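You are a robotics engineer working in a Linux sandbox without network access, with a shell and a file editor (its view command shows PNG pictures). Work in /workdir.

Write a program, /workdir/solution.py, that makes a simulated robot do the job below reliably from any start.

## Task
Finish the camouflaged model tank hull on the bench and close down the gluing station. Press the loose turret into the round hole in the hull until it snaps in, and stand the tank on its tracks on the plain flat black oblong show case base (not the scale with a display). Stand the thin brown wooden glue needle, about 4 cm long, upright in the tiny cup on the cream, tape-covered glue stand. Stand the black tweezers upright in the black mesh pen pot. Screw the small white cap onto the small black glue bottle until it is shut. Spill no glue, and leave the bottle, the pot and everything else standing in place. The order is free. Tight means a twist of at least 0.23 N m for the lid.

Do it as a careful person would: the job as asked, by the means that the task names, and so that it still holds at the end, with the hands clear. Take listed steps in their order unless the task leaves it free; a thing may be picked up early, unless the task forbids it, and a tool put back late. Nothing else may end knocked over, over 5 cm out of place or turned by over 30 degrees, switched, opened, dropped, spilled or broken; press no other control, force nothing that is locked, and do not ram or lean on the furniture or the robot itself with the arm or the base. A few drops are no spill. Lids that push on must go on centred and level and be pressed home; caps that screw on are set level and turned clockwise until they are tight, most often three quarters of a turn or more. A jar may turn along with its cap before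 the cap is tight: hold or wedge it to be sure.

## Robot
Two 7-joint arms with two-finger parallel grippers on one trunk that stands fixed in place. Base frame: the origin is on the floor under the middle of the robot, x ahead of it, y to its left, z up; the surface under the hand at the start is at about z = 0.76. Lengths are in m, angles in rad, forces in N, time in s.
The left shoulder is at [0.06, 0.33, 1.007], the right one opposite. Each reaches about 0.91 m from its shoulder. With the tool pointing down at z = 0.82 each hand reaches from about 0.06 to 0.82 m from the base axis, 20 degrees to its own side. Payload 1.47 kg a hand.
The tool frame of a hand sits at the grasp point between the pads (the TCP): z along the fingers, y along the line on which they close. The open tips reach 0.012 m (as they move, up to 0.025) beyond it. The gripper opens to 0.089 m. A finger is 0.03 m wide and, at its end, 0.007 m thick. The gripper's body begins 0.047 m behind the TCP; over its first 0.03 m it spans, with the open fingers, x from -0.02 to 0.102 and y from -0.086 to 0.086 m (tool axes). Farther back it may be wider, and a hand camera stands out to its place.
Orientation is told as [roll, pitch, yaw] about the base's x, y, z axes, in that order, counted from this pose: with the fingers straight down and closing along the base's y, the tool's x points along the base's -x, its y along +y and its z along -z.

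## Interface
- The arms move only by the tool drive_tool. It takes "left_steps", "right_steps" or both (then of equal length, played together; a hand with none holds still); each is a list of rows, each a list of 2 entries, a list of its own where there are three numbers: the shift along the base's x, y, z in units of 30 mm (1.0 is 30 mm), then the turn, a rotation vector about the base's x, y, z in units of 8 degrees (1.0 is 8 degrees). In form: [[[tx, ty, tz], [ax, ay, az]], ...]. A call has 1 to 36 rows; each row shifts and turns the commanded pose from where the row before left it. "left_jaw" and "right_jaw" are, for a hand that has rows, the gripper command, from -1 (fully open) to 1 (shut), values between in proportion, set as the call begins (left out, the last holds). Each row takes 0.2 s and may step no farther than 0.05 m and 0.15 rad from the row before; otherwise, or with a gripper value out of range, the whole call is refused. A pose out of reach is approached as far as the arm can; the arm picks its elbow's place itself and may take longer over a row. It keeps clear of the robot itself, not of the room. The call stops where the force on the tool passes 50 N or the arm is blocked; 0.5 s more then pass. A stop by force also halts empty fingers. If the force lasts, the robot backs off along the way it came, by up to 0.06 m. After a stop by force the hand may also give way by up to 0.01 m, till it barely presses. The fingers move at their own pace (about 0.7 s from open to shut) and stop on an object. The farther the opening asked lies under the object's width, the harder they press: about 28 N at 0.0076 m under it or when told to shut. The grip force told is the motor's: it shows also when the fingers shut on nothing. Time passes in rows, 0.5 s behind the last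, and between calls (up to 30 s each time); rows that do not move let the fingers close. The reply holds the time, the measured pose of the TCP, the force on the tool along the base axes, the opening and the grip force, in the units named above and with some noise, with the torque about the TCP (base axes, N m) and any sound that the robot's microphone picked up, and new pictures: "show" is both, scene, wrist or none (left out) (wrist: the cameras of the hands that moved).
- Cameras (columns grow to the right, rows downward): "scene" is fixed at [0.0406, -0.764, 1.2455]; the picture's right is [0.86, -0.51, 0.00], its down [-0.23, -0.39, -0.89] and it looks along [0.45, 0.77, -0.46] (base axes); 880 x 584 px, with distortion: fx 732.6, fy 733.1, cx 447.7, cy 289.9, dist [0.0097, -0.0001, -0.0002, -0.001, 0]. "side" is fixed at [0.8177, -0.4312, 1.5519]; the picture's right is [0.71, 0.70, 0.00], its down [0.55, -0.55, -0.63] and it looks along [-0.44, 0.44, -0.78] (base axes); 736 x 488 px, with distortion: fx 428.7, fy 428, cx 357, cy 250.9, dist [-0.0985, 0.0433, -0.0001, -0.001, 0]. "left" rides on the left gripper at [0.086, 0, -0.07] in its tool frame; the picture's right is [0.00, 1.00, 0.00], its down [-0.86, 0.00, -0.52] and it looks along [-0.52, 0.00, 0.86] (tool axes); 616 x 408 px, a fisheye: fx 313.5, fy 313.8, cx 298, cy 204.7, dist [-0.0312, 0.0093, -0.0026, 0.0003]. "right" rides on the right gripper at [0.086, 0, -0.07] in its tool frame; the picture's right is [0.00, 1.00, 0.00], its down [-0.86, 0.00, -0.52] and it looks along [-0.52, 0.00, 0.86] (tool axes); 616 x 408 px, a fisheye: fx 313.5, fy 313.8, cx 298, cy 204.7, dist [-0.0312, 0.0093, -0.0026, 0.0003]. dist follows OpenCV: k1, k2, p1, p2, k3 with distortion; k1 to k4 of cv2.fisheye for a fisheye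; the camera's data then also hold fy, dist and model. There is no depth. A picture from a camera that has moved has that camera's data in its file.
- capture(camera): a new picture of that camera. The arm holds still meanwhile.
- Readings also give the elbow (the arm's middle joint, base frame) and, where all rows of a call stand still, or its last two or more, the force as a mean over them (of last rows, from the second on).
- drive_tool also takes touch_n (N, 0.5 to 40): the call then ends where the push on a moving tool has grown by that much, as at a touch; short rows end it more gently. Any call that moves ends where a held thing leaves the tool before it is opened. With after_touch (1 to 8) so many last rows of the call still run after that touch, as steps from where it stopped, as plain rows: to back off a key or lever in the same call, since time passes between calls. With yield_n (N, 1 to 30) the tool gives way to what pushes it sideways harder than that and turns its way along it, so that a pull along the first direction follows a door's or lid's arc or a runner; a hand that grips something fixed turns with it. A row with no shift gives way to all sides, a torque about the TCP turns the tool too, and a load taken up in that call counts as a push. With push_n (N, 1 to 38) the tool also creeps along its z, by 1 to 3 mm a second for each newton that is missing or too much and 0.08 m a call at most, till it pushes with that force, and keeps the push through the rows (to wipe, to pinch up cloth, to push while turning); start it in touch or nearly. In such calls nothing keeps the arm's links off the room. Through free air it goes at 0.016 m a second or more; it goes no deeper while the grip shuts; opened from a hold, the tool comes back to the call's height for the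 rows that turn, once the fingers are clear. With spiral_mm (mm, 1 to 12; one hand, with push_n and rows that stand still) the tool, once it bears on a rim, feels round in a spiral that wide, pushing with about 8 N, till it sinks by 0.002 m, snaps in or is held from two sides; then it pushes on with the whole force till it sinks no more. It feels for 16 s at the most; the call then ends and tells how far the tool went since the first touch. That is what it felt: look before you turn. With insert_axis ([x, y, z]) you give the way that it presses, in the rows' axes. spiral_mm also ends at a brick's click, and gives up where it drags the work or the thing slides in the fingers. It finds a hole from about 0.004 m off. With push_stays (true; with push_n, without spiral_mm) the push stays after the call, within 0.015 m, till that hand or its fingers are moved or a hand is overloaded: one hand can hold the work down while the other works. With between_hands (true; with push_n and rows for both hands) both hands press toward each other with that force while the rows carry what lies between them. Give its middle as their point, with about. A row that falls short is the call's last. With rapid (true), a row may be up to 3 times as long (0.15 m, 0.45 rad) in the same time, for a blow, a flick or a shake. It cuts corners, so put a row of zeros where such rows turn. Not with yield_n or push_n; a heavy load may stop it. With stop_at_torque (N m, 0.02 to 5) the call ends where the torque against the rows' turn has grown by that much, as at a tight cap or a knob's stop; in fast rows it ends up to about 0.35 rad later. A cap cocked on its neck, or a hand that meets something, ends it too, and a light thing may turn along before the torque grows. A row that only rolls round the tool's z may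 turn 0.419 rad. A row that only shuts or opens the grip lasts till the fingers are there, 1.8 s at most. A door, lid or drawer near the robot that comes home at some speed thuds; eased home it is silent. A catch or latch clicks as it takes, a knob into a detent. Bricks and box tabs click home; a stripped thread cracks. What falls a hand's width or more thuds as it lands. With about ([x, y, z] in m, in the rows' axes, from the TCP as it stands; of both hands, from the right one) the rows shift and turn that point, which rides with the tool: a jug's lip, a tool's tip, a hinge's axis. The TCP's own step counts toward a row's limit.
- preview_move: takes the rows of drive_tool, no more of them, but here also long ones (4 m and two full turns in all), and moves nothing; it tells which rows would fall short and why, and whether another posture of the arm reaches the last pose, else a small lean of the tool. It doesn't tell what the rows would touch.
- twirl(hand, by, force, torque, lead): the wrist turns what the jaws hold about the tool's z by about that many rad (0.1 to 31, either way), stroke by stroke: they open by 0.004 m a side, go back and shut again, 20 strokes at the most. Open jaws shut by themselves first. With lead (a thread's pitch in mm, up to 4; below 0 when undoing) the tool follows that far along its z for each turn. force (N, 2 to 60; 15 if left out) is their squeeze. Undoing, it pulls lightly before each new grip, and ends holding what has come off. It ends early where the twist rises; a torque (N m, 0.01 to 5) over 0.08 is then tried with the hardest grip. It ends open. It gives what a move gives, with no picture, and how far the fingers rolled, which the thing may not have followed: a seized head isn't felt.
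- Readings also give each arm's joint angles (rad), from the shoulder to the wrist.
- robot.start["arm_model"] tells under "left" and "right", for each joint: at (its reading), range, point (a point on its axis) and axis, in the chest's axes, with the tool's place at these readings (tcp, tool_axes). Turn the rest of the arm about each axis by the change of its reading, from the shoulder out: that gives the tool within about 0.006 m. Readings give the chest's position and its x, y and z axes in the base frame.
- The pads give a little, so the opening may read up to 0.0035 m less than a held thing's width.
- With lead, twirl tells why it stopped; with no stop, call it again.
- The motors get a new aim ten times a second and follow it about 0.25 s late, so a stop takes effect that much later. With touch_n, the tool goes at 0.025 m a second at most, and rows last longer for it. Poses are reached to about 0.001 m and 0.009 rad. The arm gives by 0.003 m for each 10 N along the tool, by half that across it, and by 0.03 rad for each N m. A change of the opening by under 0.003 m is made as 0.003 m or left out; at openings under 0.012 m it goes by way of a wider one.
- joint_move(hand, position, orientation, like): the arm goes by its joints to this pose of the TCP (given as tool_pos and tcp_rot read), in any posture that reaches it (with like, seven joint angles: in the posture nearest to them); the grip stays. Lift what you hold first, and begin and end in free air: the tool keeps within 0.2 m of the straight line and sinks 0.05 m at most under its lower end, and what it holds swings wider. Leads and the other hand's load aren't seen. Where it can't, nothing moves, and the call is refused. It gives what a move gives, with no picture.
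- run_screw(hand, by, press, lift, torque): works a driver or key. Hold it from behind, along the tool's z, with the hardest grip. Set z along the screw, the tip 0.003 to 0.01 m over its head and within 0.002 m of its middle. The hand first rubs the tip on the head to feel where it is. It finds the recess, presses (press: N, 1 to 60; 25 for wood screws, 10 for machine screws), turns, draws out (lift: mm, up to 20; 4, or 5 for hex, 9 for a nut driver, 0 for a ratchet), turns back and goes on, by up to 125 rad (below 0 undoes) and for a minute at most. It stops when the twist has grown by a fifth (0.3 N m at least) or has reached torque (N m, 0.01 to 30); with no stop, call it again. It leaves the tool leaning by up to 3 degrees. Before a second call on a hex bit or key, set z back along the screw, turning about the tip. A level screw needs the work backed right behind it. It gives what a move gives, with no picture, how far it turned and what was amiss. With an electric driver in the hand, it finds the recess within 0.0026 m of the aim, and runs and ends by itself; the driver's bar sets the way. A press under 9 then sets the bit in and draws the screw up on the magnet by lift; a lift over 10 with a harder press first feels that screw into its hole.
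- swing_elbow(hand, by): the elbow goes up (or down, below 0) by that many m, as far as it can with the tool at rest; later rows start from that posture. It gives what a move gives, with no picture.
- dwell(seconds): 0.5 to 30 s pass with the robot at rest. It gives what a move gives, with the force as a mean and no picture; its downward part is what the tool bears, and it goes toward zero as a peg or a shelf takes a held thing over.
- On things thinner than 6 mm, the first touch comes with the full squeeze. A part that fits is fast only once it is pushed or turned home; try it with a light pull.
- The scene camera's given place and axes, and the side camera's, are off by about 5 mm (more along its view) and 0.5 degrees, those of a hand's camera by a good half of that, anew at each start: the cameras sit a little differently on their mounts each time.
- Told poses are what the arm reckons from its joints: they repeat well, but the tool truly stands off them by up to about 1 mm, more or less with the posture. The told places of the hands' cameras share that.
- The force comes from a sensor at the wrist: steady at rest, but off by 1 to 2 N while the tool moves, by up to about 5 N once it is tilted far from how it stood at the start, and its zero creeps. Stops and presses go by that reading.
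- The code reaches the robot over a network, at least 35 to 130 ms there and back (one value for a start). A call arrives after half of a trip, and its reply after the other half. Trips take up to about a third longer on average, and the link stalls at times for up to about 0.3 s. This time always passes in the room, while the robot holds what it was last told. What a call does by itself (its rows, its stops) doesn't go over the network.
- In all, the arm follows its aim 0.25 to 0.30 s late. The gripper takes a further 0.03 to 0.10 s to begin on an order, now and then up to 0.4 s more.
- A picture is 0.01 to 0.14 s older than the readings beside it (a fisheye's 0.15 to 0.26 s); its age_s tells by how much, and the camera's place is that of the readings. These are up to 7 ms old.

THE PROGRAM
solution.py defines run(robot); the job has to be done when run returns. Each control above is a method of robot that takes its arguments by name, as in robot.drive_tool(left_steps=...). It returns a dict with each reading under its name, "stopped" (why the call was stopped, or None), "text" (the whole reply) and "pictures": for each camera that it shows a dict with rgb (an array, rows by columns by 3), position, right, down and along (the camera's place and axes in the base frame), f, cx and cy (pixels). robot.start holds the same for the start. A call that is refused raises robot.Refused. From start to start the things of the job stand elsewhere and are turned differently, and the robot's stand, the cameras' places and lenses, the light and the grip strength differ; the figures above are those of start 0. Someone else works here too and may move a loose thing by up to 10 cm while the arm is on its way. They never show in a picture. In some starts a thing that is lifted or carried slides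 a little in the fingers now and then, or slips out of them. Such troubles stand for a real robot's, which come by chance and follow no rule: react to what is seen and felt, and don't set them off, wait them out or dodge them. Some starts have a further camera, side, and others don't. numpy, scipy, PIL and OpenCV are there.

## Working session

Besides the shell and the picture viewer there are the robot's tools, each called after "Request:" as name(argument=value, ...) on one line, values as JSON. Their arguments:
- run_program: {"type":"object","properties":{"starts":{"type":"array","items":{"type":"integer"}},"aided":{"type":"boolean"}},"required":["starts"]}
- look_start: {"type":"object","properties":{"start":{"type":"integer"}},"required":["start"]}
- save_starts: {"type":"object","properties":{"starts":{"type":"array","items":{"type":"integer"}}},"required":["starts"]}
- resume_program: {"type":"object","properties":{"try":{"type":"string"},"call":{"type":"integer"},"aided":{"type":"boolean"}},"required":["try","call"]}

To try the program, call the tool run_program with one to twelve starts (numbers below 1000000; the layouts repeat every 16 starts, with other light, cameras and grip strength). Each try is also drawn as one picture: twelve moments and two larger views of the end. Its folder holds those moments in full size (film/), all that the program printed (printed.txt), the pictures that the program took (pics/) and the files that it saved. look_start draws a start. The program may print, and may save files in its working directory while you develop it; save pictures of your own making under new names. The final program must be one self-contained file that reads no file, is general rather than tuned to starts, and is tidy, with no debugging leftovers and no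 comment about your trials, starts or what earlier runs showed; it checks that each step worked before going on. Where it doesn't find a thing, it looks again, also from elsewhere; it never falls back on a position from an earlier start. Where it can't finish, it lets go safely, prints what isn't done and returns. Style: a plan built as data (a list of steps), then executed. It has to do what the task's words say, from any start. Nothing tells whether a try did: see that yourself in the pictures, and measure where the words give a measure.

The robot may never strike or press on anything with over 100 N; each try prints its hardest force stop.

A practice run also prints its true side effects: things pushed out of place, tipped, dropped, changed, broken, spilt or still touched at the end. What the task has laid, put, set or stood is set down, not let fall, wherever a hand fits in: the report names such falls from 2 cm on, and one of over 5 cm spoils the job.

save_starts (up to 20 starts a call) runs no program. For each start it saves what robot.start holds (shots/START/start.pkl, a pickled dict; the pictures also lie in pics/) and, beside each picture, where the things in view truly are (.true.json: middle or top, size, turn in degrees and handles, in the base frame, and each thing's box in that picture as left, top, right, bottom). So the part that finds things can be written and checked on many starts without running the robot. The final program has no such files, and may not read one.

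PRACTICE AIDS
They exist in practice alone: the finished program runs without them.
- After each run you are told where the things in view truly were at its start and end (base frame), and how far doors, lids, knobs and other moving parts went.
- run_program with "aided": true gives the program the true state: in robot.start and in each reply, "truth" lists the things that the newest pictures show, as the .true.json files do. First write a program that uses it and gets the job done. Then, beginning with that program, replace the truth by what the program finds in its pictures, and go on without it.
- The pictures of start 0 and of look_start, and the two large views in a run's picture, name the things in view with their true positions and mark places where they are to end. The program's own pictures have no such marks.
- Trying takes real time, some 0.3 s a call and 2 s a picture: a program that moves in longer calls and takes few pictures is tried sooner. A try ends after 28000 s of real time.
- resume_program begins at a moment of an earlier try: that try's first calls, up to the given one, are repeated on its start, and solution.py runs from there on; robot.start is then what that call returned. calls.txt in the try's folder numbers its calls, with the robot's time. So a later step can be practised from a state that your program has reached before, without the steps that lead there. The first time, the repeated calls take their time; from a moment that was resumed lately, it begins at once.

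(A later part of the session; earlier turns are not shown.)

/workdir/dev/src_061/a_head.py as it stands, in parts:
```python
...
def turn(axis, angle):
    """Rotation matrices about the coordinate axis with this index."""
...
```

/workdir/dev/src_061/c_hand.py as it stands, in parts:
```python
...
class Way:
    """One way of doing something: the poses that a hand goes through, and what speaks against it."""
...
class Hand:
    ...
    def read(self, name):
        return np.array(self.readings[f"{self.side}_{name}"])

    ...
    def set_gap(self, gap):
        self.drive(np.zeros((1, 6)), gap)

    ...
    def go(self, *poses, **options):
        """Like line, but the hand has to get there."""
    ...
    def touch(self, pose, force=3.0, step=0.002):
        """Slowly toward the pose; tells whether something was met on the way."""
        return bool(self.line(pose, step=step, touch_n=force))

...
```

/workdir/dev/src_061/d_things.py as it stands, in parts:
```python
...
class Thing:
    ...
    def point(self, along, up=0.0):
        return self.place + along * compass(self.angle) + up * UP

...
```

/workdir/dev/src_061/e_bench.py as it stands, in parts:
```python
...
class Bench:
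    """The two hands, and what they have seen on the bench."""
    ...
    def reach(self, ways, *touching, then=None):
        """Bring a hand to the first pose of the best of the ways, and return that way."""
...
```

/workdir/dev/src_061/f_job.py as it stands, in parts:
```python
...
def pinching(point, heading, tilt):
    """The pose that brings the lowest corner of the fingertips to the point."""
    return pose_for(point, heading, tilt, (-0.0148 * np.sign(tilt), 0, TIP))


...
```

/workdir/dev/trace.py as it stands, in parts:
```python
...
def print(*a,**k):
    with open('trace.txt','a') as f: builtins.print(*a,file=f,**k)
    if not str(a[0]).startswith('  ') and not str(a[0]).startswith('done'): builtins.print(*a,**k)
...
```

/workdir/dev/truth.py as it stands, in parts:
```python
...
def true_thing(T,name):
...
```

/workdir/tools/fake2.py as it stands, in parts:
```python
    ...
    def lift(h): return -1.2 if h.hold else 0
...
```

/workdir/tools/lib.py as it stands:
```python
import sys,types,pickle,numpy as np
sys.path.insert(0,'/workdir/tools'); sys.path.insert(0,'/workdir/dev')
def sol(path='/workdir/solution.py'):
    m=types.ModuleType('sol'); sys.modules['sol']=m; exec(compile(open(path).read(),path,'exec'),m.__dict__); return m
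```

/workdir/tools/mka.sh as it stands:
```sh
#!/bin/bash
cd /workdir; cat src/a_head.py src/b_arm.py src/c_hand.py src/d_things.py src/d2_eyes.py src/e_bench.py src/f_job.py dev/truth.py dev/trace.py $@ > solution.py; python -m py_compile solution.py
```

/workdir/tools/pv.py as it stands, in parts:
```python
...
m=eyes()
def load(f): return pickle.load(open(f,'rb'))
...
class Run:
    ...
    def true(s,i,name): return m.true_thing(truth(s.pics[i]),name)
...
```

```bash
cd /workdir; cat runs/061_start53/printed.txt | head -50; ls runs/061_start53 | head -20; cat tools/tr.sh; cat dev/trace.py; cat dev/resume_base.py; cat tools/fake2.py | head -120
```

```text
setback, stand the needle in the glue cup: the left hand was stopped in row 3 (left hand): the arm was blocked (arm near the robot's body); the commanded pose is now the measured one
setback, set the turret into the hull: the turret slipped out of the fingers
setback, set the turret into the hull: no arm can get there
setback, set the turret into the hull: no arm can get there
setback, set the turret into the hull: no arm can get there
setback, set the turret into the hull: no arm can get there
setback, set the turret into the hull: no arm can get there
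setback, set the turret into the hull: no arm can get there
setback, set the turret into the hull: no arm can get there
setback, set the turret into the hull: no arm can get there
not done: set the turret into the hull
not done: press the turret home
not done: stand the tank on the show case base
000_v.pkl
001_v.pkl
002_v.pkl
003_v.pkl
004_v.pkl
005_v.pkl
006_v.pkl
007_v.pkl
008_v.pkl
009_v.pkl
010_v.pkl
011_v.pkl
012_v.pkl
013_v.pkl
014_v.pkl
015_v.pkl
016_v.pkl
017_v.pkl
018_v.pkl
019_v.pkl
#!/bin/bash
# tr.sh run from to : trace without parking and survey lines
sed -n "/$2/,/$3/p" /workdir/runs/${1/s/_start}/trace.txt | grep -v "reach () " | sed 's/  */ /g; s/aim z [0-9.]* //; s/ gap / g/; s/\[ /[/g; s/ \]/]/g' | awk -v M=${4:-5} '/touch/{n++; if(n>M){last=$0; next}} !/touch/{if(n>M)print last" ("n" touches)"; n=0} {print}' | cut -c1-170

# ---- development: trace
import builtins
def print(*a,**k):
    with open('trace.txt','a') as f: builtins.print(*a,file=f,**k)
    if not str(a[0]).startswith('  ') and not str(a[0]).startswith('done'): builtins.print(*a,**k)
def _trace():
    v0=Hand.travel
    def travel(self,room,route):
        r=v0(self,room,route)
        if not r: print('   barred',self.side,route.by_joints,np.round(route.way.poses[0],3),self.readings.get('text','')[:200] if not route.by_joints else '')
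        elif abs(self.joints-route.trail[12 if route.by_joints else 36]).max()>0.4: print('   posture off',np.round(self.joints,2),np.round(route.trail[12 if route.by_joints else 36],2))
        return r
    Hand.travel=travel
    def pp(p): return '%s %s'%(np.round(p[:3],4),np.round(p[3:]/DEG))
    r0=Bench.reach
    def reach(self,ways,*touching,then=None):
        t=time.process_time(); w=r0(self,ways,*touching,then=then)
        print('   reach',touching,w.hand.side,pp(w.poses[0]),'->',pp(w.poses[-1]) if len(w.poses)>1 else '','cost %.1f cpu %.1f t %.0f'%(w.cost,time.process_time()-t,w.hand.readings['time_s']))
        if w.hand.hold and SHOOT: w.hand.picture()
        return w
    Bench.reach=reach
    t0=Hand.touch
    ln0=Hand.line
    def line(self,*poses,step=None,**k):
        F=self.read('wrist_force'); r=ln0(self,*poses,step=step,**k)
        if step==0.0025: print('   peck',pp(self.pose),'dF %.1f'%(self.read('wrist_force')-F)[2])
        return r
    Hand.line=line
    def touch(self,pose,force=3.0,step=0.002):
        r=t0(self,pose,force,step); print('   touch',r,pp(self.pose),'aim z %.4f'%pose[2],'F',self.read('wrist_force'),'gap',self.gap); return r
    Hand.touch=touch
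    p0=Hand.press
    def press(self,rows,force):
        r=p0(self,rows,force); print('   press',pp(self.pose),'F',self.read('wrist_force')); return r
    Hand.press=press
    c0=Hand.call
    def call(self,control,**k):
        r=c0(self,control,**k)
        if r.get('stopped') and 'as was asked' not in r['stopped']: print('   STOPPED',control,r['stopped'],pp(self.pose),'t %.0f'%r['time_s'])
        if r.get('heard'): print('   heard',r['heard'],'t %.0f'%r['time_s'])
        return r
    Hand.call=call
    li0=Hand.lift
    def lift(self):
        r=li0(self); print('   lift',r); return r
    Hand.lift=lift
    g0=Hand.set_gap
    def set_gap(self,gap):
        g0(self,gap)
        if gap==0: print('   shut',self.side,self.gap,pp(self.pose),'F',self.read('wrist_force'))
    Hand.set_gap=set_gap
    N=[0]; last={}; now={}
    def picture(hand):
        hand.call('dwell',seconds=0.5); rep=hand.robot.capture(camera=hand.side); d=dict(rep['pictures'][hand.side])
        d['state']={k:v for k,v in hand.readings.items() if k not in('pictures','text','arm_model')}; d['state']['truth']=rep.get('truth'); d['side']=hand.side; d['held']=hand.hold.name if hand.hold else None
        if 'rgb' in d: pickle.dump(d,open('%03d_%s.pkl'%(N[0],'held' if hand.hold else 'v'),'wb'))
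        T={t['name']+('' if 'centre' in t else '^'):t for t in rep.get('truth') or []}; now.update(T)
        for k,t in T.items():
            if 'centre' in t and 'yaw' in t and not any(w in k for w in('wheel','stowage','hatch','scrap','card')):
                o=last.get(k)
                if o and (norm(np.subtract(o['centre'],t['centre']))>0.0025 or abs(wrap((o['yaw']-t['yaw'])*DEG))>0.07): print('      [%d t=%.0f] %s: %s %s -> %s %s tilt %s'%(N[0],hand.readings['time_s'],k,o['centre'],o['yaw'],t['centre'],t['yaw'],t['tilt'])); last[k]=t
                elif not o: last[k]=t
        N[0]+=1
        return d
    Hand.picture=picture
    def versus(name,seen):
        t=true_ref(now,name)
        if not seen: return 'None'
        return '%s %.0f'%(np.round(seen.place[:2],4),seen.angle/DEG)+(' err %s %.1f'%(np.round((seen.place-t.place)[:2]*1e3,1),wrap(seen.angle-t.angle)/DEG*(LOOKS[name].turns>1)) if t else '')
    global found,located
    f0,l0,th0=found,located,Look.thing; score=[0]
    def thing(self,s,*a): score[0]=s.score; return th0(self,s,*a)
    Look.thing=thing
    def base(forms): return min(forms,key=len)
    def found(forms,views,room,vain):
        r=f0(forms,views,room,vain); print('   found',r.form if r else forms,'%.2f'%score[0],versus(base(forms),r)); return r
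    def located(forms,view,expected):
        r=l0(forms,view,expected); print('   located [%d]'%(N[0]-1),r.form if r else forms,'%.2f'%score[0] if r else [[round(s.score,2) for s in LOOKS[n].sightings(view,expected.spot,0.03,3)] for n in forms],versus(base(forms),r)); return r
    global handy_places
    h0=handy_places
    def handy_places(b,n):
        t=time.process_time(); r=h0(b,n); print('   handy cpu %.1f'%(time.process_time()-t),[(round(float(c),1),*np.round(x.place[:2],2).tolist(),round(x.angle/DEG)) for c,x in r[:6]]); return r
    global twist
    w0=twist
    def twist(h,a):
        r=w0(h,a); print('   twist %.3f'%r); return r
SHOOT=False
_trace()

ARM_MODEL={'left': {'at': [0.66846, -0.35971, -0.27925, 2.19213, -0.10088, 1.29783, -2.70823], 'range': [[-3.05433, 3.05433], [-2.02458, 2.05949], [-3.05433, 3.05433], [-0.05236, 3.15905], [-3.05433, 3.05433], [-1.65806, 3.10669], [-3.05433, 3.05433]], 'point': [[0.06, 0.33, 0.0], [0.06, 0.33, 0.0], [-0.021, 0.3939, 0.2742], [0.0251, 0.376, 0.292], [0.3466, 0.2358, 0.2739], [0.3466, 0.2358, 0.2739], [0.4155, 0.2039, 0.1769]], 'axis': [[0.0, 0.0, -1.0], [0.6197, 0.7848, 0.0], [0.2763, -0.2182, -0.936], [0.3932, 0.9143, -0.0971], [-0.8739, 0.4044, 0.2697], [0.42, 0.9075, -0.0001], [0.0001, 0.0, 1.0]], 'slides': [False, False, False, False, False, False, False], 'tcp': [0.4155, 0.2039, 0.0271], 'tool_axes': [[-1.0, 0.0, 0.0001], [0.0, 1.0, 0.0], [-0.0001, 0.0, -1.0]]}, 'right': {'at': [1.05558, -0.36565, -0.37158, 2.02615, -0.13073, 1.46136, -2.42199], 'range': [[-3.05433, 3.05433], [-2.02458, 2.05949], [-3.05433, 3.05433], [-0.05236, 3.15905], [-3.05433, 3.05433], [-1.65806, 3.10669], [-3.05433, 3.05433]], 'point': [[0.06, -0.33, 0.0], [0.06, -0.33, 0.0], [0.0084, -0.4212, 0.2736], [0.0475, -0.3908, 0.2911], [0.3162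, -0.168, 0.3293], [0.3162, -0.168, 0.3293], [0.3731, -0.118, 0.2321]], 'axis': [[0.0, 0.0, 1.0], [-0.8702, 0.4927, 0.0], [-0.1762, -0.3112, 0.9339], [-0.6437, 0.7541, 0.1299], [0.7463, 0.6562, -0.1115], [-0.6603, 0.751, 0.0003], [-0.0019, -0.0012, -1.0]], 'slides': [False, False, False, False, False, False, False], 'tcp': [0.3728, -0.1181, 0.0823], 'tool_axes': [[-1.0, -0.0017, 0.0019], [-0.0017, 1.0, -0.0012], [-0.0019, -0.0012, -1.0]]}}
def resumed(robot):
    st=dict(robot.start); st['arm_model']=ARM_MODEL
    class P:
        start=st; Refused=robot.Refused
        def __getattr__(s,n): return getattr(robot,n)
    return P()
"""kinematic dry run of the aided program"""
import sys,os,time,pickle,glob,json,numpy as np
sys.path.insert(0,'/workdir/tools')
from lib import sol
from fake import Fake
def run(start):
    m=sol(); f=Fake(m.__dict__,start,verbose=False); T={t['name']+('' if 'centre' in t else '^'):t for t in f.start['truth']}
    cup=np.array(T['glue cup^']['top'])
    T.setdefault('lid',dict(name='lid',centre=list(cup+[0.149,-0.179,-0.011]),yaw=0,tilt=0,foot_top_z=[0.76,0.776]))
    T.setdefault('model turret',dict(name='model turret',centre=list(cup+[0.254,0.308,-0.006]),yaw=-89,tilt=0,foot_top_z=[0.764,0.782]))
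    T.setdefault('curing box',dict(name='curing box',centre=list(cup+[0.219,-0.389,0.033]),yaw=-89,tilt=0))
    f.capture=lambda camera:{'pictures':{camera:{}},'truth':list(T.values())}
    d0=f.drive_tool; W={0.033:0.0172,0.042:0.0335,0.046:0.0335,0.02:0.002,0.0125:0.0035,0.0115:0.0035,0.04:0.0265,0.028:0.0172,0.0252:0.0172}
    def drive(**k):
        old=dict(f.gap); r=d0(**k)
        for h in('left','right'):
            if k.get(h+'_jaw')==1: f.gap[h]=r[h+'_finger_gap']=W.get(round(old[h],4),0)
        if "touch_n" in k and len(k.get("left_steps") or k["right_steps"])<36: r["stopped"]="touch"
        if 'push_n' in k: r['heard']='snap'
        return r
    f.drive_tool=drive
    c=[0]
    def twist(h,a): c[0]+=1; return 0.3*(c[0]%3!=1)
    m.twist=twist; m.SHOOT=False
    m.Mount=lambda p:None; m.View=lambda p,q:type("V",(),{"sample":lambda s,c,pts,spots,*a:np.zeros((len(spots),len(pts)))})()
    m.found=lambda n,v,r,x:m.replace(m.true_ref(T,n[0]),form=n[0])
    m.located=lambda n,v,e:e
    m.bareness=lambda v:(lambda p:0*p[...,0]+0.06)
    def peck(hand,pose,play,depth,home=None): hand.go(pose); hand.touch(m.moved(pose,-m.UP*(depth+0.005)))
    m.peck=peck
    def lift(h): return -1.2 if h.hold else 0
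    m.Hand.lift=lift
    os.makedirs('/tmp/fk',exist_ok=True); cwd=os.getcwd(); os.chdir('/tmp/fk'); t=time.process_time()
    try: m.run(f)
    finally: os.chdir(cwd)
    print('START',start,'cpu %.0f'%(time.process_time()-t),'calls',f.calls,'jmoves',len(f.log),'time %.0f'%f.t)
for s in sys.argv[1:]: run(int(s))
```

```bash
cd /workdir; cat runs/061_start61/printed.txt | head -50; cat dev/e26.py; cat tools/pv.py
```

```text
setback, stand the tweezers in the pen pot: the fingers shut to 0.0000 m, which is not the tweezers
setback, set the turret into the hull: the turret slipped out of the fingers
setback, set the turret into the hull: the turret slipped out of the fingers
setback, set the turret into the hull: the turret slipped out of the fingers
setback, stand the tank on the show case base: the tank slipped out of the fingers
setback, stand the tank on the show case base: no tank on its base is to be seen
setback, stand the tank on the show case base: the fingers shut to 0.0016 m, which is not the tank
setback, stand the tank on the show case base: the tank slipped out of the fingers
setback, stand the tank on the show case base: no tank on its base is to be seen
setback, stand the tank on the show case base: nowhere to be seen: tank
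not done: set the turret into the hull
not done: press the turret home
not done: stand the tank on the show case base
def run(robot):
    bench=Bench(robot); hand,right=bench.hands
    t=Thing(np.array([0.6602,0.3154,BENCH+0.004]),math.pi)
    P=lambda up,along=0: pinching(t.point(along,up),0,0)
    bench.views=[None]; bench.reach([Way(hand,[P(0.06),P(0.0)],0.044)]); hand.go(P(0.04)); hand.set_gap(0.044)
    for up in (0.0135,0.0115,0.0095,0.0075,0.0055,0.0035,0.0015,-0.001):
        r=hand.touch(P(up),2.5); hand.set_gap(0); hand.lift()
        print('up',up,r,'z',round(hand.place[2]-P(0)[2],4),'gap',hand.gap,hand.read('mean force'),hand.read('gripper_force'))
        hand.set_gap(0.044)
    hand.go(P(0.0075)); hand.set_gap(0)
    hand.go(P(0.09)); bench.reach([Way(hand,[pose_for([0.45,0.1,0.98],0,0),pose_for([0.45,0.1,0.98],90*DEG,0)],0.035)])
    for name,hd,pt in (('a',90*DEG,[0.45,0.1,0.955]),):
        eye=pose_for(np.array(pt)-compass(hd)*0.13,hd+math.pi,-(90-31)*DEG,EYE)
        bench.views=[None]
    for k,hd in enumerate((0,90*DEG)):
        hand.go(pose_for([0.45,0.1,0.98],hd,0))
        if k==0:
            eye=pose_for(np.array([0.45,-0.07,0.957]),90*DEG,121*DEG,EYE)
            try: bench.reach([Way(right,[eye],WIDE_OPEN)])
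            except Setback as e: print(e)
        cv2.imwrite('side%d.png'%k,cv2.resize(right.picture()['rgb'][104:304,148:448,::-1],None,fx=3,fy=3,interpolation=cv2.INTER_CUBIC))
"""offline perception data"""
import sys,glob,pickle,types,os,numpy as np,cv2,math
sys.path.insert(0,'/workdir/tools'); sys.path.insert(0,'/workdir/dev')
from mont import mont
np.set_printoptions(suppress=True,linewidth=170)
def eyes():
    m=types.ModuleType('sol'); sys.modules['sol']=m
    src=''.join(open('/workdir/src/'+f).read() for f in ('a_head.py','b_arm.py','d_things.py','d2_eyes.py'))
    src+=open('/workdir/dev/truth.py').read()
    exec(compile(src,'sol','exec'),m.__dict__); return m
m=eyes()
def load(f): return pickle.load(open(f,'rb'))
def runs(pat='runs/03[015]_start*'): return sorted(glob.glob(pat))
_c={}
def truth(p): return {t['name']+('' if 'centre' in t else '^'):t for t in p['state'].get('truth') or []}
class Run:
        s.path=path; s.files=sorted(glob.glob(path+'/[0-9]*_v.pkl')); s.pics=[load(f) for f in s.files]; s.n=8 if int(os.path.basename(path)[:3])<37 else 10
        s.mounts={}
        for side in('left','right'):
            s.mounts[side]=m.Mount([p for p in s.pics[:s.n] if p['side']==side])
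        s.T0={}
        for p in s.pics[:s.n]: s.T0.update(truth(p))
    def view(s,i): return m.View(s.pics[i],s.mounts[s.pics[i]['side']])
    def true(s,i,name): return m.true_thing(truth(s.pics[i]),name)
    def closeups(s,name):
        """indices of pictures aimed at the thing"""
        out=[]
        for i,p in enumerate(s.pics):
            t=s.true(i,name)
            if i>=s.n and t and np.hypot(*(np.array(p['position'])-t.place)[:2])<0.012 and p['position'][2]-t.place[2]<0.29:
                T=truth(p); hull,tur=T.get('model tank hull'),T.get('model turret')
                built=hull and tur and np.hypot(*np.subtract(hull['centre'],tur['centre'])[:2])<0.04
                if name in('hull','turret') and built or name=='tank' and not built: continue
                if name=='cap' and t.place[2]>0.8: continue
                if name in('cup','pot') and s.true(i,'filled '+name): continue
                if name=='case' and hull and hull['centre'][2]>0.778: continue
                out.append(i)
        return out
def ortho(run,i,thing,z,xr,yr,res):
    p=run.pics[i]; mt=run.mounts[p['side']]
    told=np.transpose([p['right'],p['down'],p['along']]); pl,ax=m.corrected(np.array(p['position']),m.Rotation.from_matrix(told).as_matrix(),mt.error)
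    y,x=np.meshgrid(np.arange(yr[1],yr[0],-res),np.arange(xr[0],xr[1],res),indexing='ij')
    P=thing.spread(np.stack([x,y,0*x+z],-1)); uv=m.fisheye(p,(P-pl)@ax).astype(np.float32)
    return cv2.remap(p['rgb'],uv,None,cv2.INTER_CUBIC),P
def ticks(im,xr,yr,res,st):
    im=np.ascontiguousarray(im)
    for x in np.arange(np.ceil(xr[0]/st-1e-6)*st,xr[1],st):
        u=min(int(round((x-xr[0])/res)),im.shape[1]-1); im[::8,u]=(0,0,255); cv2.putText(im,f'{x*1000:.0f}',(u,10),0,0.33,(0,255,255))
    for y in np.arange(np.ceil(yr[0]/st-1e-6)*st,yr[1],st):
        v=min(int(round((yr[1]-y)/res)),im.shape[0]-1); im[v,::8]=(0,0,255); cv2.putText(im,f'{y*1000:.0f}',(0,v),0,0.33,(0,255,255))
    return im
def gam(rgb,g=0.7): return np.ascontiguousarray((255*(np.clip(rgb,0,255)/255.)**g).astype(np.uint8)[...,::-1])
```

```bash
cd /workdir; tools/tr.sh 061s50 'done: stand the needle' 'done: stand the tank' 30; cat runs/064_start*/printed.txt | head -20; cat dev/drops.py
```

```text
done: stand the needle in the glue cup
 located [24] turret 0.95 [0.6606 0.2671] -179
 located [25] hull 0.85 [0.3929 0.0523] 175
 reach ('turret',) left [0.6226 0.2665 0.8301] [1. 31.] -> [0.6606 0.2671 0.7967] [1. 0.] cost 0.0 cpu 0.1 t 425
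 located [26] turret 0.94 [0.6608 0.2679] -179
 touch False [0.6597 0.2668 0.7973] [1. 0.] F [0.7 0.1 0.] g0.0421
 shut left 0.0351 [0.6595 0.2668 0.7969] [1. 0.] F [0.7 0.1 0.1]
 reach ('hull',) left [0.3917 0.0524 0.8309] [-5. 0.] -> [0.3917 0.0524 0.8199] [-5. 0.] cost 0.0 cpu 0.1 t 439
 touch True [0.3895 0.0439 0.8145] [-5. -0.] F [0.3 0. 0.2] g0.0351
 peck [0.3916 0.0523 0.8119] [-5. -0.] dF 0.4
 touch True [0.3917 0.0517 0.8096] [-5. 0.] F [0.6 0.1 0.4] g0.0351
 located [27] tank 0.71 [0.392 0.0519] 176
done: set the turret into the hull
 reach ('tank',) left [0.3551 0.0556 0.8261] [355. 31.] -> [0.3929 0.0523 0.8092] [355. 0.] cost 0.0 cpu 0.2 t 469
 located [28] tank 0.75 [0.3918 0.0517] 177
 shut left 0.0 [0.392 0.0516 0.8435] [-3. -1.] F [0.4 0.2 0.2]
 touch True [0.3925 0.0513 0.8188] [-3. -1.] F [0.7 0.3 0.9] g0.0
 heard snap t 481
 lift 34.64
 press [0.3939 0.0499 0.8171] [-3. 0.] F [-1.4 1.9 13.9]
 lift 0.33
 touch False [0.391 0.0524 0.81] [-3. -0.] F [0.5 0. 0.3] g0.0456
 shut left 0.0343 [0.3911 0.0522 0.8102] [-3. -0.] F [0.6 0.1 0.3]
 lift -0.8
 touch True [0.3911 0.0515 0.8101] [-3. -0.] F [0.1 0.1 0.4] g0.0343
 located [29] tank 0.67 [0.393 0.052] 177
done: press the turret home
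 located [30] tank 0.72 [0.3924 0.0522] 177
 located [31] case 0.82 [0.3048 0.1904] -13
 reach ('tank',) right [0.3545 0.0542 0.8261] [357. 31.] -> [0.3924 0.0522 0.8092] [357. 0.] cost 0.0 cpu 0.4 t 536
 located [32] tank 0.70 [0.3928 0.0505] 177
 touch False [0.3914 0.0517 0.8097] [-3. 0.] F [0.3 -0.3 -0.3] g0.0459
 shut right 0.0348 [0.3913 0.0515 0.8096] [-3. 0.] F [0. 0. -0.2]
 reach ('case',) right [0.3033 0.1908 0.8426] [-14. 0.] -> [0.3033 0.1908 0.8216] [-14. 0.] cost 0.1 cpu 0.1 t 550
 touch True [0.3037 0.1906 0.8218] [-14. 0.] F [0.2 0.3 -0.4] g0.0348
 located [33] tank on its base 0.89 [0.3048 0.1913] -13
done: stand the tank on the show case base
up 0.0135 False z 0.0139 gap 0.0324 [0.25 0.08 0.21] 28.7
up 0.0115 False z 0.0115 gap 0.0336 [-0.06  0.15  0.24] 28.0
up 0.0095 False z 0.0095 gap 0.0344 [-0.08  0.15  0.09] 27.5
up 0.0075 False z 0.0071 gap 0.0356 [0.51 0.23 0.46] 28.4
up 0.0055 False z 0.0063 gap 0.0356 [0.23 0.08 0.15] 27.7
up 0.0035 False z 0.0035 gap 0.0352 [-0.11  0.11  0.49] 27.9
up 0.0015 True z 0.0038 gap 0.0352 [ 0.31 -0.07  2.61] 27.5
up -0.001 True z 0.0033 gap 0.0352 [0.27 0.12 2.95] 27.8

# ---- development: let things go on purpose to see how they come to rest
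import random
ARM=[None]
def _drops():
    t0=Hand.travel
    def travel(self,room,route):
        if self.hold and ARM[0]==self.hold.name and not route.by_joints:
            ARM[0]=None
            keys=np.array(route.keys[:4]); d=np.r_[0,np.cumsum(norm(np.diff(keys[:,:3],axis=0))+0.2*norm(np.diff(keys[:,3:],axis=0))+1e-6)]
            s=random.uniform(0.1,0.95)*d[-1]; p=np.array([np.interp(s,d,keys[:,i]) for i in range(5)])
            self.go(*[k for k,x in zip(keys[1:],d[1:]) if x<s],p)
            print('DROP',self.hold.name,np.round(p[:3],3),np.round(p[3:]/DEG),'share %.2f'%(s/d[-1]),'low %.3f'%(carried(self.hold.balls,self.place,self.axes)[:,2].min()-BENCH)); ARM.append(p)
            h=self.hold; self.hold=None; self.set_gap(self.gap+0.006); self.drive(np.zeros((3,6))); self.hold=h; self.set_gap(0)
            raise Slip('stuck')
        return t0(self,room,route)
    Hand.travel=travel
_drops()
```

```bash
cd /workdir; tools/tr.sh 061s61 'done: stand the needle' 'not done' 3 | head -150
```

```text
done: stand the needle in the glue cup
 located [29] turret 0.94 [0.6102 0.3175] -179
 located [30] hull 0.98 [0.3938 0.1456] 90
 reach ('turret',) left [0.5721 0.3169 0.8301] [1. 31.] -> [0.6102 0.3175 0.7967] [1. 0.] cost 0.0 cpu 0.2 t 519
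 located [31] turret 0.94 [0.6106 0.3173] -179
 touch False [0.6097 0.3178 0.7972] [0. 0.] F [0.1 0.4 -0.1] g0.0419
 shut left 0.0352 [0.6097 0.3178 0.7971] [0. 0.] F [0.1 0.5 0.]
 STOPPED drive_tool stopped in row 5 (left hand): the held thing left the tool; the commanded pose is now the measured one [0.593 0.3071 0.8356] [-7. 0.] t 531
setback, set the turret into the hull: the turret slipped out of the fingers
 found turret on the hull 0.77 [0.5798 0.3123] 175
 located [42] turret 0.94 [0.583 0.3081] 173
 located [43] hull 0.98 [0.3939 0.1455] 90
 reach ('turret',) left [0.5452 0.3125 0.8301] [353. 31.] -> [0.583 0.3081 0.7967] [353. 0.] cost 0.0 cpu 0.2 t 617
 located [44] turret 0.95 [0.5838 0.308] 173
 touch False [0.5846 0.3076 0.7967] [-7. -0.] F [-0.1 0.4 0.] g0.0416
 shut left 0.0355 [0.5846 0.3076 0.7967] [-7. -0.] F [-0.1 0.5 -0.1]
 STOPPED drive_tool stopped in row 5 (left hand): the held thing left the tool; the commanded pose is now the measured one [0.5643 0.2898 0.8345] [-16. 0.] t 628
setback, set the turret into the hull: the turret slipped out of the fingers
 found turret on the hull 0.81 [0.5677 0.3125] 158
 located [55] turret 0.94 [0.5666 0.3133] 155
 located [56] hull 0.95 [0.3934 0.146] 90
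 reach ('turret',) left [0.5323 0.3297 0.8301] [335. 31.] -> [0.5666 0.3133 0.7967] [335. 0.] cost 0.0 cpu 0.1 t 718
 located [57] turret 0.95 [0.5665 0.3133] 154
 touch False [0.5666 0.3129 0.7975] [-26. 0.] F [-0.1 0.2 -0.4] g0.0419
 shut left 0.0352 [0.5665 0.3129 0.7974] [-26. 0.] F [-0.2 0.2 -0.3]
 STOPPED drive_tool stopped in row 10 (left hand): the held thing left the tool; the commanded pose is now the measured one [0.498 0.2477 0.8351] [20. 1.] t 731
setback, set the turret into the hull: the turret slipped out of the fingers
 found turret on the hull 0.65 [0.5419 0.2712] -160
 located [68] turret 0.94 [0.5396 0.27] -164
 located [69] hull 0.98 [0.3944 0.1458] 90
 reach ('turret',) left [0.5031 0.2593 0.8301] [16. 31.] -> [0.5396 0.27 0.7967] [16. 0.] cost 0.0 cpu 0.2 t 821
 located [70] turret 0.93 [0.5398 0.269] -164
 touch True [0.541 0.2697 0.8004] [16. -1.] F [0.2 0.1 0.3] g0.0424
 shut left 0.0336 [0.541 0.2689 0.8014] [16. -1.] F [-0.7 0.2 2.3]
 reach ('hull',) left [0.3944 0.1446 0.8332] [-90. -1.] -> [0.3944 0.1446 0.8222] [-90. -1.] cost 4.0 cpu 0.1 t 836
 touch True [0.3862 0.1439 0.8193] [-90. -0.] F [0.2 0.5 0.2] g0.0336
 peck [0.3944 0.1446 0.8177] [-90. -0.] dF 0.1
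 touch True [0.3947 0.1444 0.814] [-90. -0.] F [0. 0.2 0.4] g0.0336
 located [71] tank 0.86 [0.394 0.1466] 91
done: set the turret into the hull
 reach ('tank',) left [0.3944 0.1077 0.8261] [90. 31.] -> [0.3944 0.1458 0.8092] [90. 0.] cost 2.0 cpu 0.2 t 868
 located [72] tank 0.83 [0.3939 0.147] 91
 shut left 0.0 [0.394 0.1471 0.8443] [91. -0.] F [0.1 0.1 -0.2]
 touch True [0.3936 0.1471 0.8185] [91. -0.] F [0. 0.2 0.4] g0.0
 heard snap t 879
 lift 33.23
 press [0.3969 0.1454 0.8173] [91. -0.] F [-0.1 1.2 11.6]
 lift -0.24
 touch False [0.3925 0.1475 0.8082] [91. -0.] F [0.2 0.2 -0.1] g0.0456
 shut left 0.0352 [0.3929 0.1474 0.8085] [91. -0.] F [0.2 0.5 -0.2]
 lift -1.15
 touch True [0.3929 0.1475 0.8085] [91. -0.] F [0.4 0. -0.1] g0.0352
 located [73] tank 0.86 [0.3925 0.1455] 92
done: press the turret home
 located [74] tank 0.85 [0.3927 0.1454] 92
 located [75] case 1.00 [0.306 0.2728] 14
 reach ('tank',) left [0.3937 0.1074 0.8261] [92. 31.] -> [0.3927 0.1454 0.8092] [92. 0.] cost 2.0 cpu 0.3 t 942
 located [76] tank 0.81 [0.3927 0.1454] 91
 touch False [0.3921 0.1459 0.8094] [91. 1.] F [0.2 0.1 -0.1] g0.0456
 shut left 0.0352 [0.3921 0.1459 0.8094] [91. 1.] F [0.2 0.2 0.]
 STOPPED drive_tool stopped in row 16 (left hand): the held thing left the tool; the commanded pose is now the measured one [0.3067 0.2736 0.8502] [13. 1.] t 955
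setback, stand the tank on the show case base: the tank slipped out of the fingers
 located [77] ['tank on its base'] [[]] None
 located [78] ['tank on its base'] [[]] None
 located [79] ['tank on its base'] [[]] None
setback, stand the tank on the show case base: no tank on its base is to be seen
 found tank 0.48 [0.3156 0.2289] 28
 located [90] ['tank'] [[0.37]] None
 found tank 0.50 [0.32 0.2297] 24
 located [101] ['tank'] [[0.4]] None
 found tank 0.48 [0.3198 0.2295] 25
 located [112] tank 0.45 [0.3207 0.2282] 29
 located [113] case 0.87 [0.3001 0.2816] 17
 reach ('tank',) left [0.354 0.2465 0.8261] [209. 31.] -> [0.3207 0.2282 0.8092] [209. 0.] cost 0.0 cpu 0.1 t 1206
 located [114] ['tank'] [[0.4, 0.18]] None
 located [115] tank 0.46 [0.3207 0.228] 30
 reach ('tank',) left [0.3537 0.2469 0.8261] [210. 31.] -> [0.3207 0.228 0.8092] [210. 0.] cost 2.0 cpu 0.3 t 1235
 located [116] ['tank'] [[0.38]] None
 located [117] tank 0.49 [0.321 0.2278] 28
 reach ('tank',) left [0.3545 0.2459 0.8261] [208. 31.] -> [0.321 0.2278 0.8092] [208. 0.] cost 4.0 cpu 0.2 t 1264
 located [118] ['tank'] [[0.43]] None
 located [119] tank 0.52 [0.3202 0.2282] 31
 reach ('tank',) left [0.2875 0.2089 0.8261] [31. 31.] -> [0.3202 0.2282 0.8092] [31. 0.] cost 0.0 cpu 0.1 t 1290
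 located [120] tank 0.45 [0.321 0.228] 30
 touch True [0.3212 0.2295 0.8181] [30. -0.] F [0.3 0. 0.6] g0.0461
 shut left 0.0016 [0.3237 0.2291 0.826] [30. -0.] F [-2.3 4.3 18.8]
setback, stand the tank on the show case base: the fingers shut to 0.0016 m, which is not the tank
 located [121] ['tank'] [[0.38]] None
 found tank 0.58 [0.3345 0.2111] 32
 located [132] tank 0.54 [0.333 0.2098] 35
 located [133] case 1.00 [0.3066 0.2745] 17
 reach ('tank',) left [0.364 0.2317 0.8261] [215. 31.] -> [0.333 0.2098 0.8092] [215. 0.] cost 0.0 cpu 0.4 t 1419
 located [134] ['tank'] [[0.37]] None
 located [135] ['tank'] [[0.4, 0.18]] None
 found tank 0.55 [0.3344 0.2113] 32
 located [146] tank 0.56 [0.3329 0.2101] 35
 reach ('tank',) left [0.3018 0.1883 0.8261] [35. 31.] -> [0.3329 0.2101 0.8092] [35. 0.] cost 0.0 cpu 0.2 t 1503
 located [147] tank 0.51 [0.3337 0.2101] 35
 touch True [0.3342 0.2102 0.8161] [35. 0.] F [0.2 0.1 0.5] g0.0456
 shut left 0.0328 [0.3341 0.21 0.8163] [35. 0.] F [0.2 -0.3 0.5]
 STOPPED drive_tool stopped in row 7 (left hand): the held thing left the tool; the commanded pose is now the measured one [0.3078 0.2707 0.8494] [18. -0.] t 1515
setback, stand the tank on the show case base: the tank slipped out of the fingers
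 located [148] ['tank on its base'] [[]] None
 located [149] ['tank on its base'] [[]] None
 located [150] ['tank on its base'] [[]] None
setback, stand the tank on the show case base: no tank on its base is to be seen
 found ['tank'] 0.51 None
 found ['tank'] 0.51 None
 found ['tank'] 0.51 None
setback, stand the tank on the show case base: nowhere to be seen: tank
not done: set the turret into the hull
```

```bash
cd /workdir; cat src/b_arm.py | sed -n 1,174p | grep -n -A28 "def hand_balls"; cat dev/truth.py | head -60; python3 - <<'E'
import json,glob
d=json.load(open(glob.glob('shots/0/pics/*scene.true.json')[0]))
for t in (d if isinstance(d,list) else d['things']): print(t)
E
```

```text
13:def hand_balls(gap):
14-    """Balls (x, y, z, radius; tool axes) that cover the fingers, and those of the rest of the hand."""
15-    tip, y = tip_reach(gap), gap / 2
16-    fingers = [(x, y + 0.0035, tip - inward, 0.0035)
17-               for x in (-0.012, -0.004, 0.004, 0.012) for inward in (0.0035, 0.013, 0.025, 0.037)]
18-    fingers += [(x, y + 0.008, tip - inward, 0.005) for x in (-0.004, 0.004) for inward in (0.012, 0.024, 0.036)]
19-    fingers += [(0, y + 0.014, tip - 0.05, 0.012)]
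20-    body = [(0, 0.04 + 0.41 * gap, -0.04 - 0.3 * gap, 0.013), (0, 0.02 + 0.25 * gap, -0.045, 0.014),
21-            (0, 0.032, -0.067, 0.023), (0, 0.011, -0.067, 0.023), (0, 0.024, -0.1, 0.03), (0, 0.014, -0.135, 0.039)]
22-    fingers, body = (np.vstack([part, np.multiply(part, [1, -1, 1, 1])]) for part in (fingers, body))
23-    back = [(-0.037, 0, -0.099, 0.022), (-0.036, 0, -0.112, 0.021), (-0.015, 0, -0.08, 0.022)]
24-    camera = [(0.09, 0, -0.08, 0.019), (0.07, 0, -0.097, 0.01), (0.05, 0, -0.111, 0.01)]
25-    flange = [(0, 0, -0.18, 0.05), (0, 0, -0.23, 0.05)]
26-    return fingers, np.vstack([body, back, camera, flange])
27-
28-
29-def carried(balls, place, axes):
30-    """Tool-frame balls in the base frame, for any array of tool places and axes."""
31-    centres = place[..., None, :] + balls[:, :3] @ np.swapaxes(axes, -1, -2)
32-    return np.concatenate([centres, np.broadcast_to(balls[:, 3:], centres.shape[:-1] + (1,))], -1)
33-
34-
35-def ball_gap(a, b):
36-    """Least distance between two sets of balls (next to last axis)."""
37-    a, b = a.astype(np.float32), b.astype(np.float32)
38-    apart = a[..., :3] @ np.swapaxes(-2 * b[..., :3], -1, -2)
39-    apart += (a[..., :3] ** 2).sum(-1)[..., :, None]
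40-    apart += (b[..., :3] ** 2).sum(-1)[..., None, :] + 1e-6
41-    np.sqrt(apart, out=apart)

# ---- development: eyes that use the truth
import pickle, time
def true_thing(T,name):
    def g(n): return T.get(n)
    def xy(t,z): return level(t.get('centre',t.get('top')),z)
    if name=='cap' and g('lid'):
        t=g('lid'); return Thing(xy(t,t['foot_top_z'][0])) if t['tilt']<10 else None
    if name in('bottle','capped bottle') and g('lens glue bottle'): return Thing(xy(g('lens glue bottle'),BENCH))
    if name=='turret' and g('model turret'):
        t=g('model turret'); a=(t['yaw']-90)*DEG; return Thing(xy(t,t['foot_top_z'][0])-0.026*compass(a),a) if t['tilt']<12 else None
    if name in('hull','tank') and g('model tank hull'):
        t=g('model tank hull'); a=(t['yaw']-90)*DEG; return Thing(xy(t,t['foot_top_z'][0])+0.0035*compass(a),a) if t['tilt']<12 else None
    if name in('case','tank on its base'):
        t=g('show case') or g('case^')
        if t: return Thing(xy(t,BENCH),(t['yaw']+90)*DEG)
    if name=='tweezers' and g('black tweezers'):
        t=g('black tweezers'); return Thing(xy(t,t['foot_top_z'][0]),t['yaw']*DEG) if BENCH-0.005<t['centre'][2]<0.79 else None
    if name=='needle' and g('glue needle'):
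        t=g('glue needle'); return Thing(xy(t,t['foot_top_z'][0]),(t['yaw']+90)*DEG) if BENCH-0.005<t['centre'][2]<0.79 else None
    if name in('pot','filled pot'):
        t=g('pen pot') or g('pen pot^')
        if t and (name=='pot' or g('black tweezers') and norm(xy(g('black tweezers'),0)-xy(t,0))<0.04): return Thing(xy(t,BENCH))
    if name in('cup','filled cup') and g('glue cup^'):
        t=g('glue cup^')
        if name=='cup' or g('glue needle') and norm(xy(g('glue needle'),0)-xy(t,0))<0.008 and g('glue needle')['centre'][2]>0.79: return Thing(xy(t,t['top'][2]))
    if name=='stand':
        t=g('taped glue stand')
        if t: return Thing(xy(t,BENCH),t['yaw']*DEG)
        if g('glue cup^'): return Thing(xy(g('glue cup^'),BENCH)+[-0.004,0.002,0],-97*DEG)
    if name=='curing box':
        if g('curing box'): return Thing(xy(g('curing box'),BENCH),math.pi)
        if g('curing box power switch'): return Thing(xy(g('curing box power switch'),BENCH)+[0.055,-0.065,0],math.pi)
def true_ref(T,n):
    t=true_thing(T,n)
    if t is None: return t
    if n=='needle': return Thing(t.point(-0.01125),t.angle)
    if n=='curing box': return Thing(t.spread(np.array([0.055,-0.065,0])),t.angle)
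    if n in('cup','filled cup'): return Thing(t.place+[0.0021,-0.0003,0],0)
    return t
{'name': 'model tank hull', 'centre': [0.368, 0.074, 0.771], 'size': [0.05, 0.104, 0.022], 'yaw': -106.0, 'tilt': 0, 'foot_top_z': [0.76, 0.782], 'box': [301, 289, 381, 326]}
{'name': 'case', 'top': [0.316, 0.19, 0.772], 'size': [0.068, 0.158], 'yaw': -86.0}
{'name': 'glue needle', 'centre': [0.273, 0.125, 0.762], 'size': [0.004, 0.003, 0.035], 'yaw': -90.0, 'tilt': 90, 'foot_top_z': [0.76, 0.763], 'box': [249, 312, 273, 319]}
{'name': 'glue cup', 'top': [0.331, -0.041, 0.779], 'size': [0.01, 0.01], 'yaw': -90.0}
{'name': 'black tweezers', 'centre': [0.264, -0.289, 0.764], 'size': [0.14, 0.004, 0.009], 'yaw': -65.0, 'tilt': 0, 'foot_top_z': [0.76, 0.769], 'box': [336, 468, 455, 531]}
{'name': 'pen pot', 'top': [0.62, -0.237, 0.764], 'size': [0.055, 0.055], 'yaw': 113.0}
{'name': 'lens glue bottle', 'centre': [0.664, -0.089, 0.796], 'size': [0.027, 0.027, 0.073], 'yaw': 116.0, 'tilt': 0, 'foot_top_z': [0.76, 0.833], 'box': [575, 262, 598, 315]}
{'name': 'curing box power switch', 'centre': [0.495, -0.365, 0.866], 'handles': [[0.502, -0.365, 0.871], [0.486, -0.365, 0.869]], 'moves': 'turns', 'axis': [0.0, -1.0, 0.0], 'pivot': [0.495, -0.365, 0.865], 'now': 8.0, 'shut_open': [8.0, -8.0], 'box': [632, 366, 662, 384]}
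{'name': 'show case', 'centre': [0.316, 0.19, 0.766], 'size': [0.08, 0.17, 0.012], 'yaw': -86.0, 'tilt': 0, 'foot_top_z': [0.76, 0.772], 'box': [209, 262, 340, 317]}
{'name': 'lid', 'centre': [0.48, -0.22, 0.768], 'size': [0.018, 0.018, 0.016], 'yaw': -90.0, 'tilt': 0, 'foot_top_z': [0.76, 0.776], 'box': [527, 382, 543, 402]}
{'name': 'used foil sheet', 'centre': [0.36, -0.212, 0.76], 'corners': [[0.41, -0.231, 0.76], [0.397, -0.172, 0.76], [0.309, -0.193, 0.76], [0.323, -0.251, 0.76]], 'top_z': 0.761, 'own_corners': [[0.309, -0.193, 0.76], [0.323, -0.251, 0.76], [0.41, -0.231, 0.76], [0.397, -0.172, 0.76]], 'lies_open': 1.0, 'box': [389, 398, 488, 459]}
{'name': 'holographic foil sheet', 'centre': [0.345, -0.141, 0.76], 'corners': [[0.408, -0.168, 0.76], [0.391, -0.09, 0.76], [0.282, -0.115, 0.76], [0.299, -0.192, 0.765]], 'top_z': 0.765, 'own_corners': [[0.282, -0.115, 0.76], [0.299, -0.192, 0.765], [0.408, -0.168, 0.76], [0.391, -0.09, 0.76]], 'lies_open': 1.0, 'box': [337, 366, 457, 431]}
{'name': 'clear backing film', 'centre': [0.288, -0.196, 0.76], 'corners': [[0.305, -0.217, 0.76], [0.292, -0.169, 0.76], [0.271, -0.174, 0.76], [0.284, -0.223, 0.76]], 'top_z': 0.76, 'own_corners': [[0.271, -0.174, 0.76], [0.284, -0.223, 0.76], [0.305, -0.217, 0.76], [0.292, -0.169, 0.76]], 'lies_open': 1.0, 'box': [351, 427, 394, 452]}
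{'name': 'dusting brush', 'centre': [0.462, 0.345, 0.765], 'size': [0.225, 0.009, 0.01], 'yaw': -86.0, 'tilt': 0, 'foot_top_z': [0.76, 0.77], 'box': [300, 215, 361, 255]}
{'name': 'curing box start button', 'centre': [0.495, -0.49, 0.867], 'handles': [[0.495, -0.49, 0.871]], 'moves': 'slides', 'axis': [0.0, 0.0, -1.0], 'now': -0.0, 'shut_open': [0.0, 0.004], 'box': [747, 441, 772, 460]}
{'name': 'grey turret tray', 'centre': [0.585, 0.215, 0.768], 'size': [0.17, 0.135, 0.016], 'yaw': -90.0, 'tilt': 0, 'foot_top_z': [0.76, 0.776], 'box': [370, 216, 488, 274]}
```

```bash
cd /workdir; sed -n 1,13p src/b_arm.py; cat tools/show.py; python3 tools/show.py 061s50:27 061s50:26 061s61:112 061s61:147; ls view | tail -3
```

```text
# ------------------------------------------------------------------------------ arms and the room

FINGERS, BODY, LINKS = slice(0, 46), slice(46, 66), slice(66, 74)     # the balls round a whole arm


def tip_reach(gap):
    """How far the fingertips stand out beyond the TCP at this opening."""
    return float(np.interp(gap, [0, 0.011, 0.022, 0.045, 0.067, WIDE_OPEN],
                           [0.0244, 0.025, 0.0253, 0.0236, 0.0195, 0.0124]))


def hand_balls(gap):
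"""show.py run:idx[:half] ... -> view/show.png (centre crops)"""
import sys; sys.path.insert(0,'/workdir/tools')
from pv import *
ims=[]
for a in sys.argv[1:]:
    r,i,*h=a.split(':'); h=int(h[0]) if h else 130
    d=glob.glob('runs/%s_start%s'%tuple(r.split('s')))[0]
    p=load(glob.glob(d+'/%03d_*.pkl'%int(i))[0]); im=p['rgb']; cx,cy=int(p['cx']),int(p['cy'])
    c=im[max(cy-h,0):cy+h,max(cx-h,0):cx+h]; c=cv2.resize(gam(c),(400,400),interpolation=cv2.INTER_CUBIC); cv2.putText(c,a,(4,14),0,0.5,(0,255,255)); ims.append(c)
while len(ims)%min(len(ims),4): ims.append(0*ims[0])
n=min(len(ims),4); cv2.imwrite('view/show.png',np.vstack([np.hstack(ims[k:k+n]) for k in range(0,len(ims),n)]))
chan.png
show.png
tw.png
```

View /workdir/view/show.png

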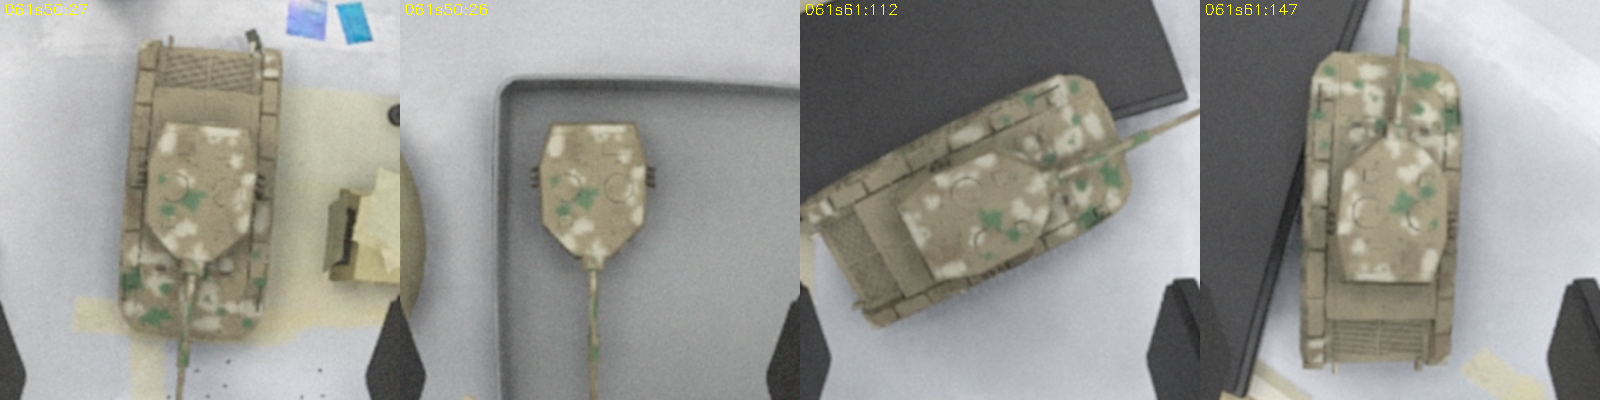

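```bash
cd /workdir; python3 - <<'E'
import json,glob,numpy as np,pickle,sys
sys.path.insert(0,'tools')
from pv import *
seen={}
for d in sorted(glob.glob('shots/*')):
    T={}
    for f in glob.glob(d+'/pics/*.true.json'):
        x=json.load(open(f))
        for t in (x if isinstance(x,list) else x['things']): T[t['name']+('' if 'centre' in t else '^')]=t
    h=m.true_thing(T,'hull')
    if not h: continue
    out=[]
    for k,t in T.items():
        if 'centre' in t and 'size' in t and k!='model tank hull':
            p=(np.array(t['centre'])-h.place)@m.turn(2,h.angle)
            if abs(p[0])<0.04 and abs(p[1])<0.07: out.append((k,np.round(p[:2]*1e3).tolist(),t['size']))
    print(d,out)
E
cat > dev/e27.py <<'E'
def run(robot):
    bench=Bench(robot); hand,right=bench.hands
    T={t['name']+('' if 'centre' in t else '^'):t for t in robot.start['truth']}
    t=true_thing(T,'hull')
    P=lambda up,along=0: pinching(t.point(along,up),t.angle+math.pi,0)
    bench.views=[None]; bench.reach([Way(hand,[P(0.06),P(0.02)],0.06)]); hand.go(P(0.04)); hand.set_gap(0.06)
    for up in (0.019,0.016,0.013,0.010,0.007,0.004,0.001,-0.004):
        r=hand.touch(P(up),2.5); hand.set_gap(0); hand.lift()
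        print('up',up,r,'z',round(hand.place[2]-P(0)[2],4),'gap',hand.gap,hand.read('mean force'),hand.read('gripper_force'))
        hand.set_gap(0.06)
    hand.go(P(0.006)); hand.set_gap(0)
    hand.go(P(0.09)); print(hand.lift(),hand.gap); hand.go(P(0.015)); hand.touch(P(0)); hand.set_gap(0.06); hand.go(P(0.09))
E
tools/mka.sh dev/e27.py
```

```text
shots/0 []
shots/1 []
shots/10 [('glue needle', [8.0, 63.0], [0.004, 0.003, 0.035])]
shots/100 []
shots/1003 []
shots/11 []
shots/12 []
shots/13 []
shots/14 []
shots/15 [('model stowage box', [28.0, 52.0], [0.008, 0.004, 0.003])]
shots/16 []
shots/17 []
shots/2 []
shots/3 []
shots/4 []
shots/5 []
shots/54321 []
shots/6 []
shots/7 []
shots/777777 []
shots/8 []
shots/9 []
```

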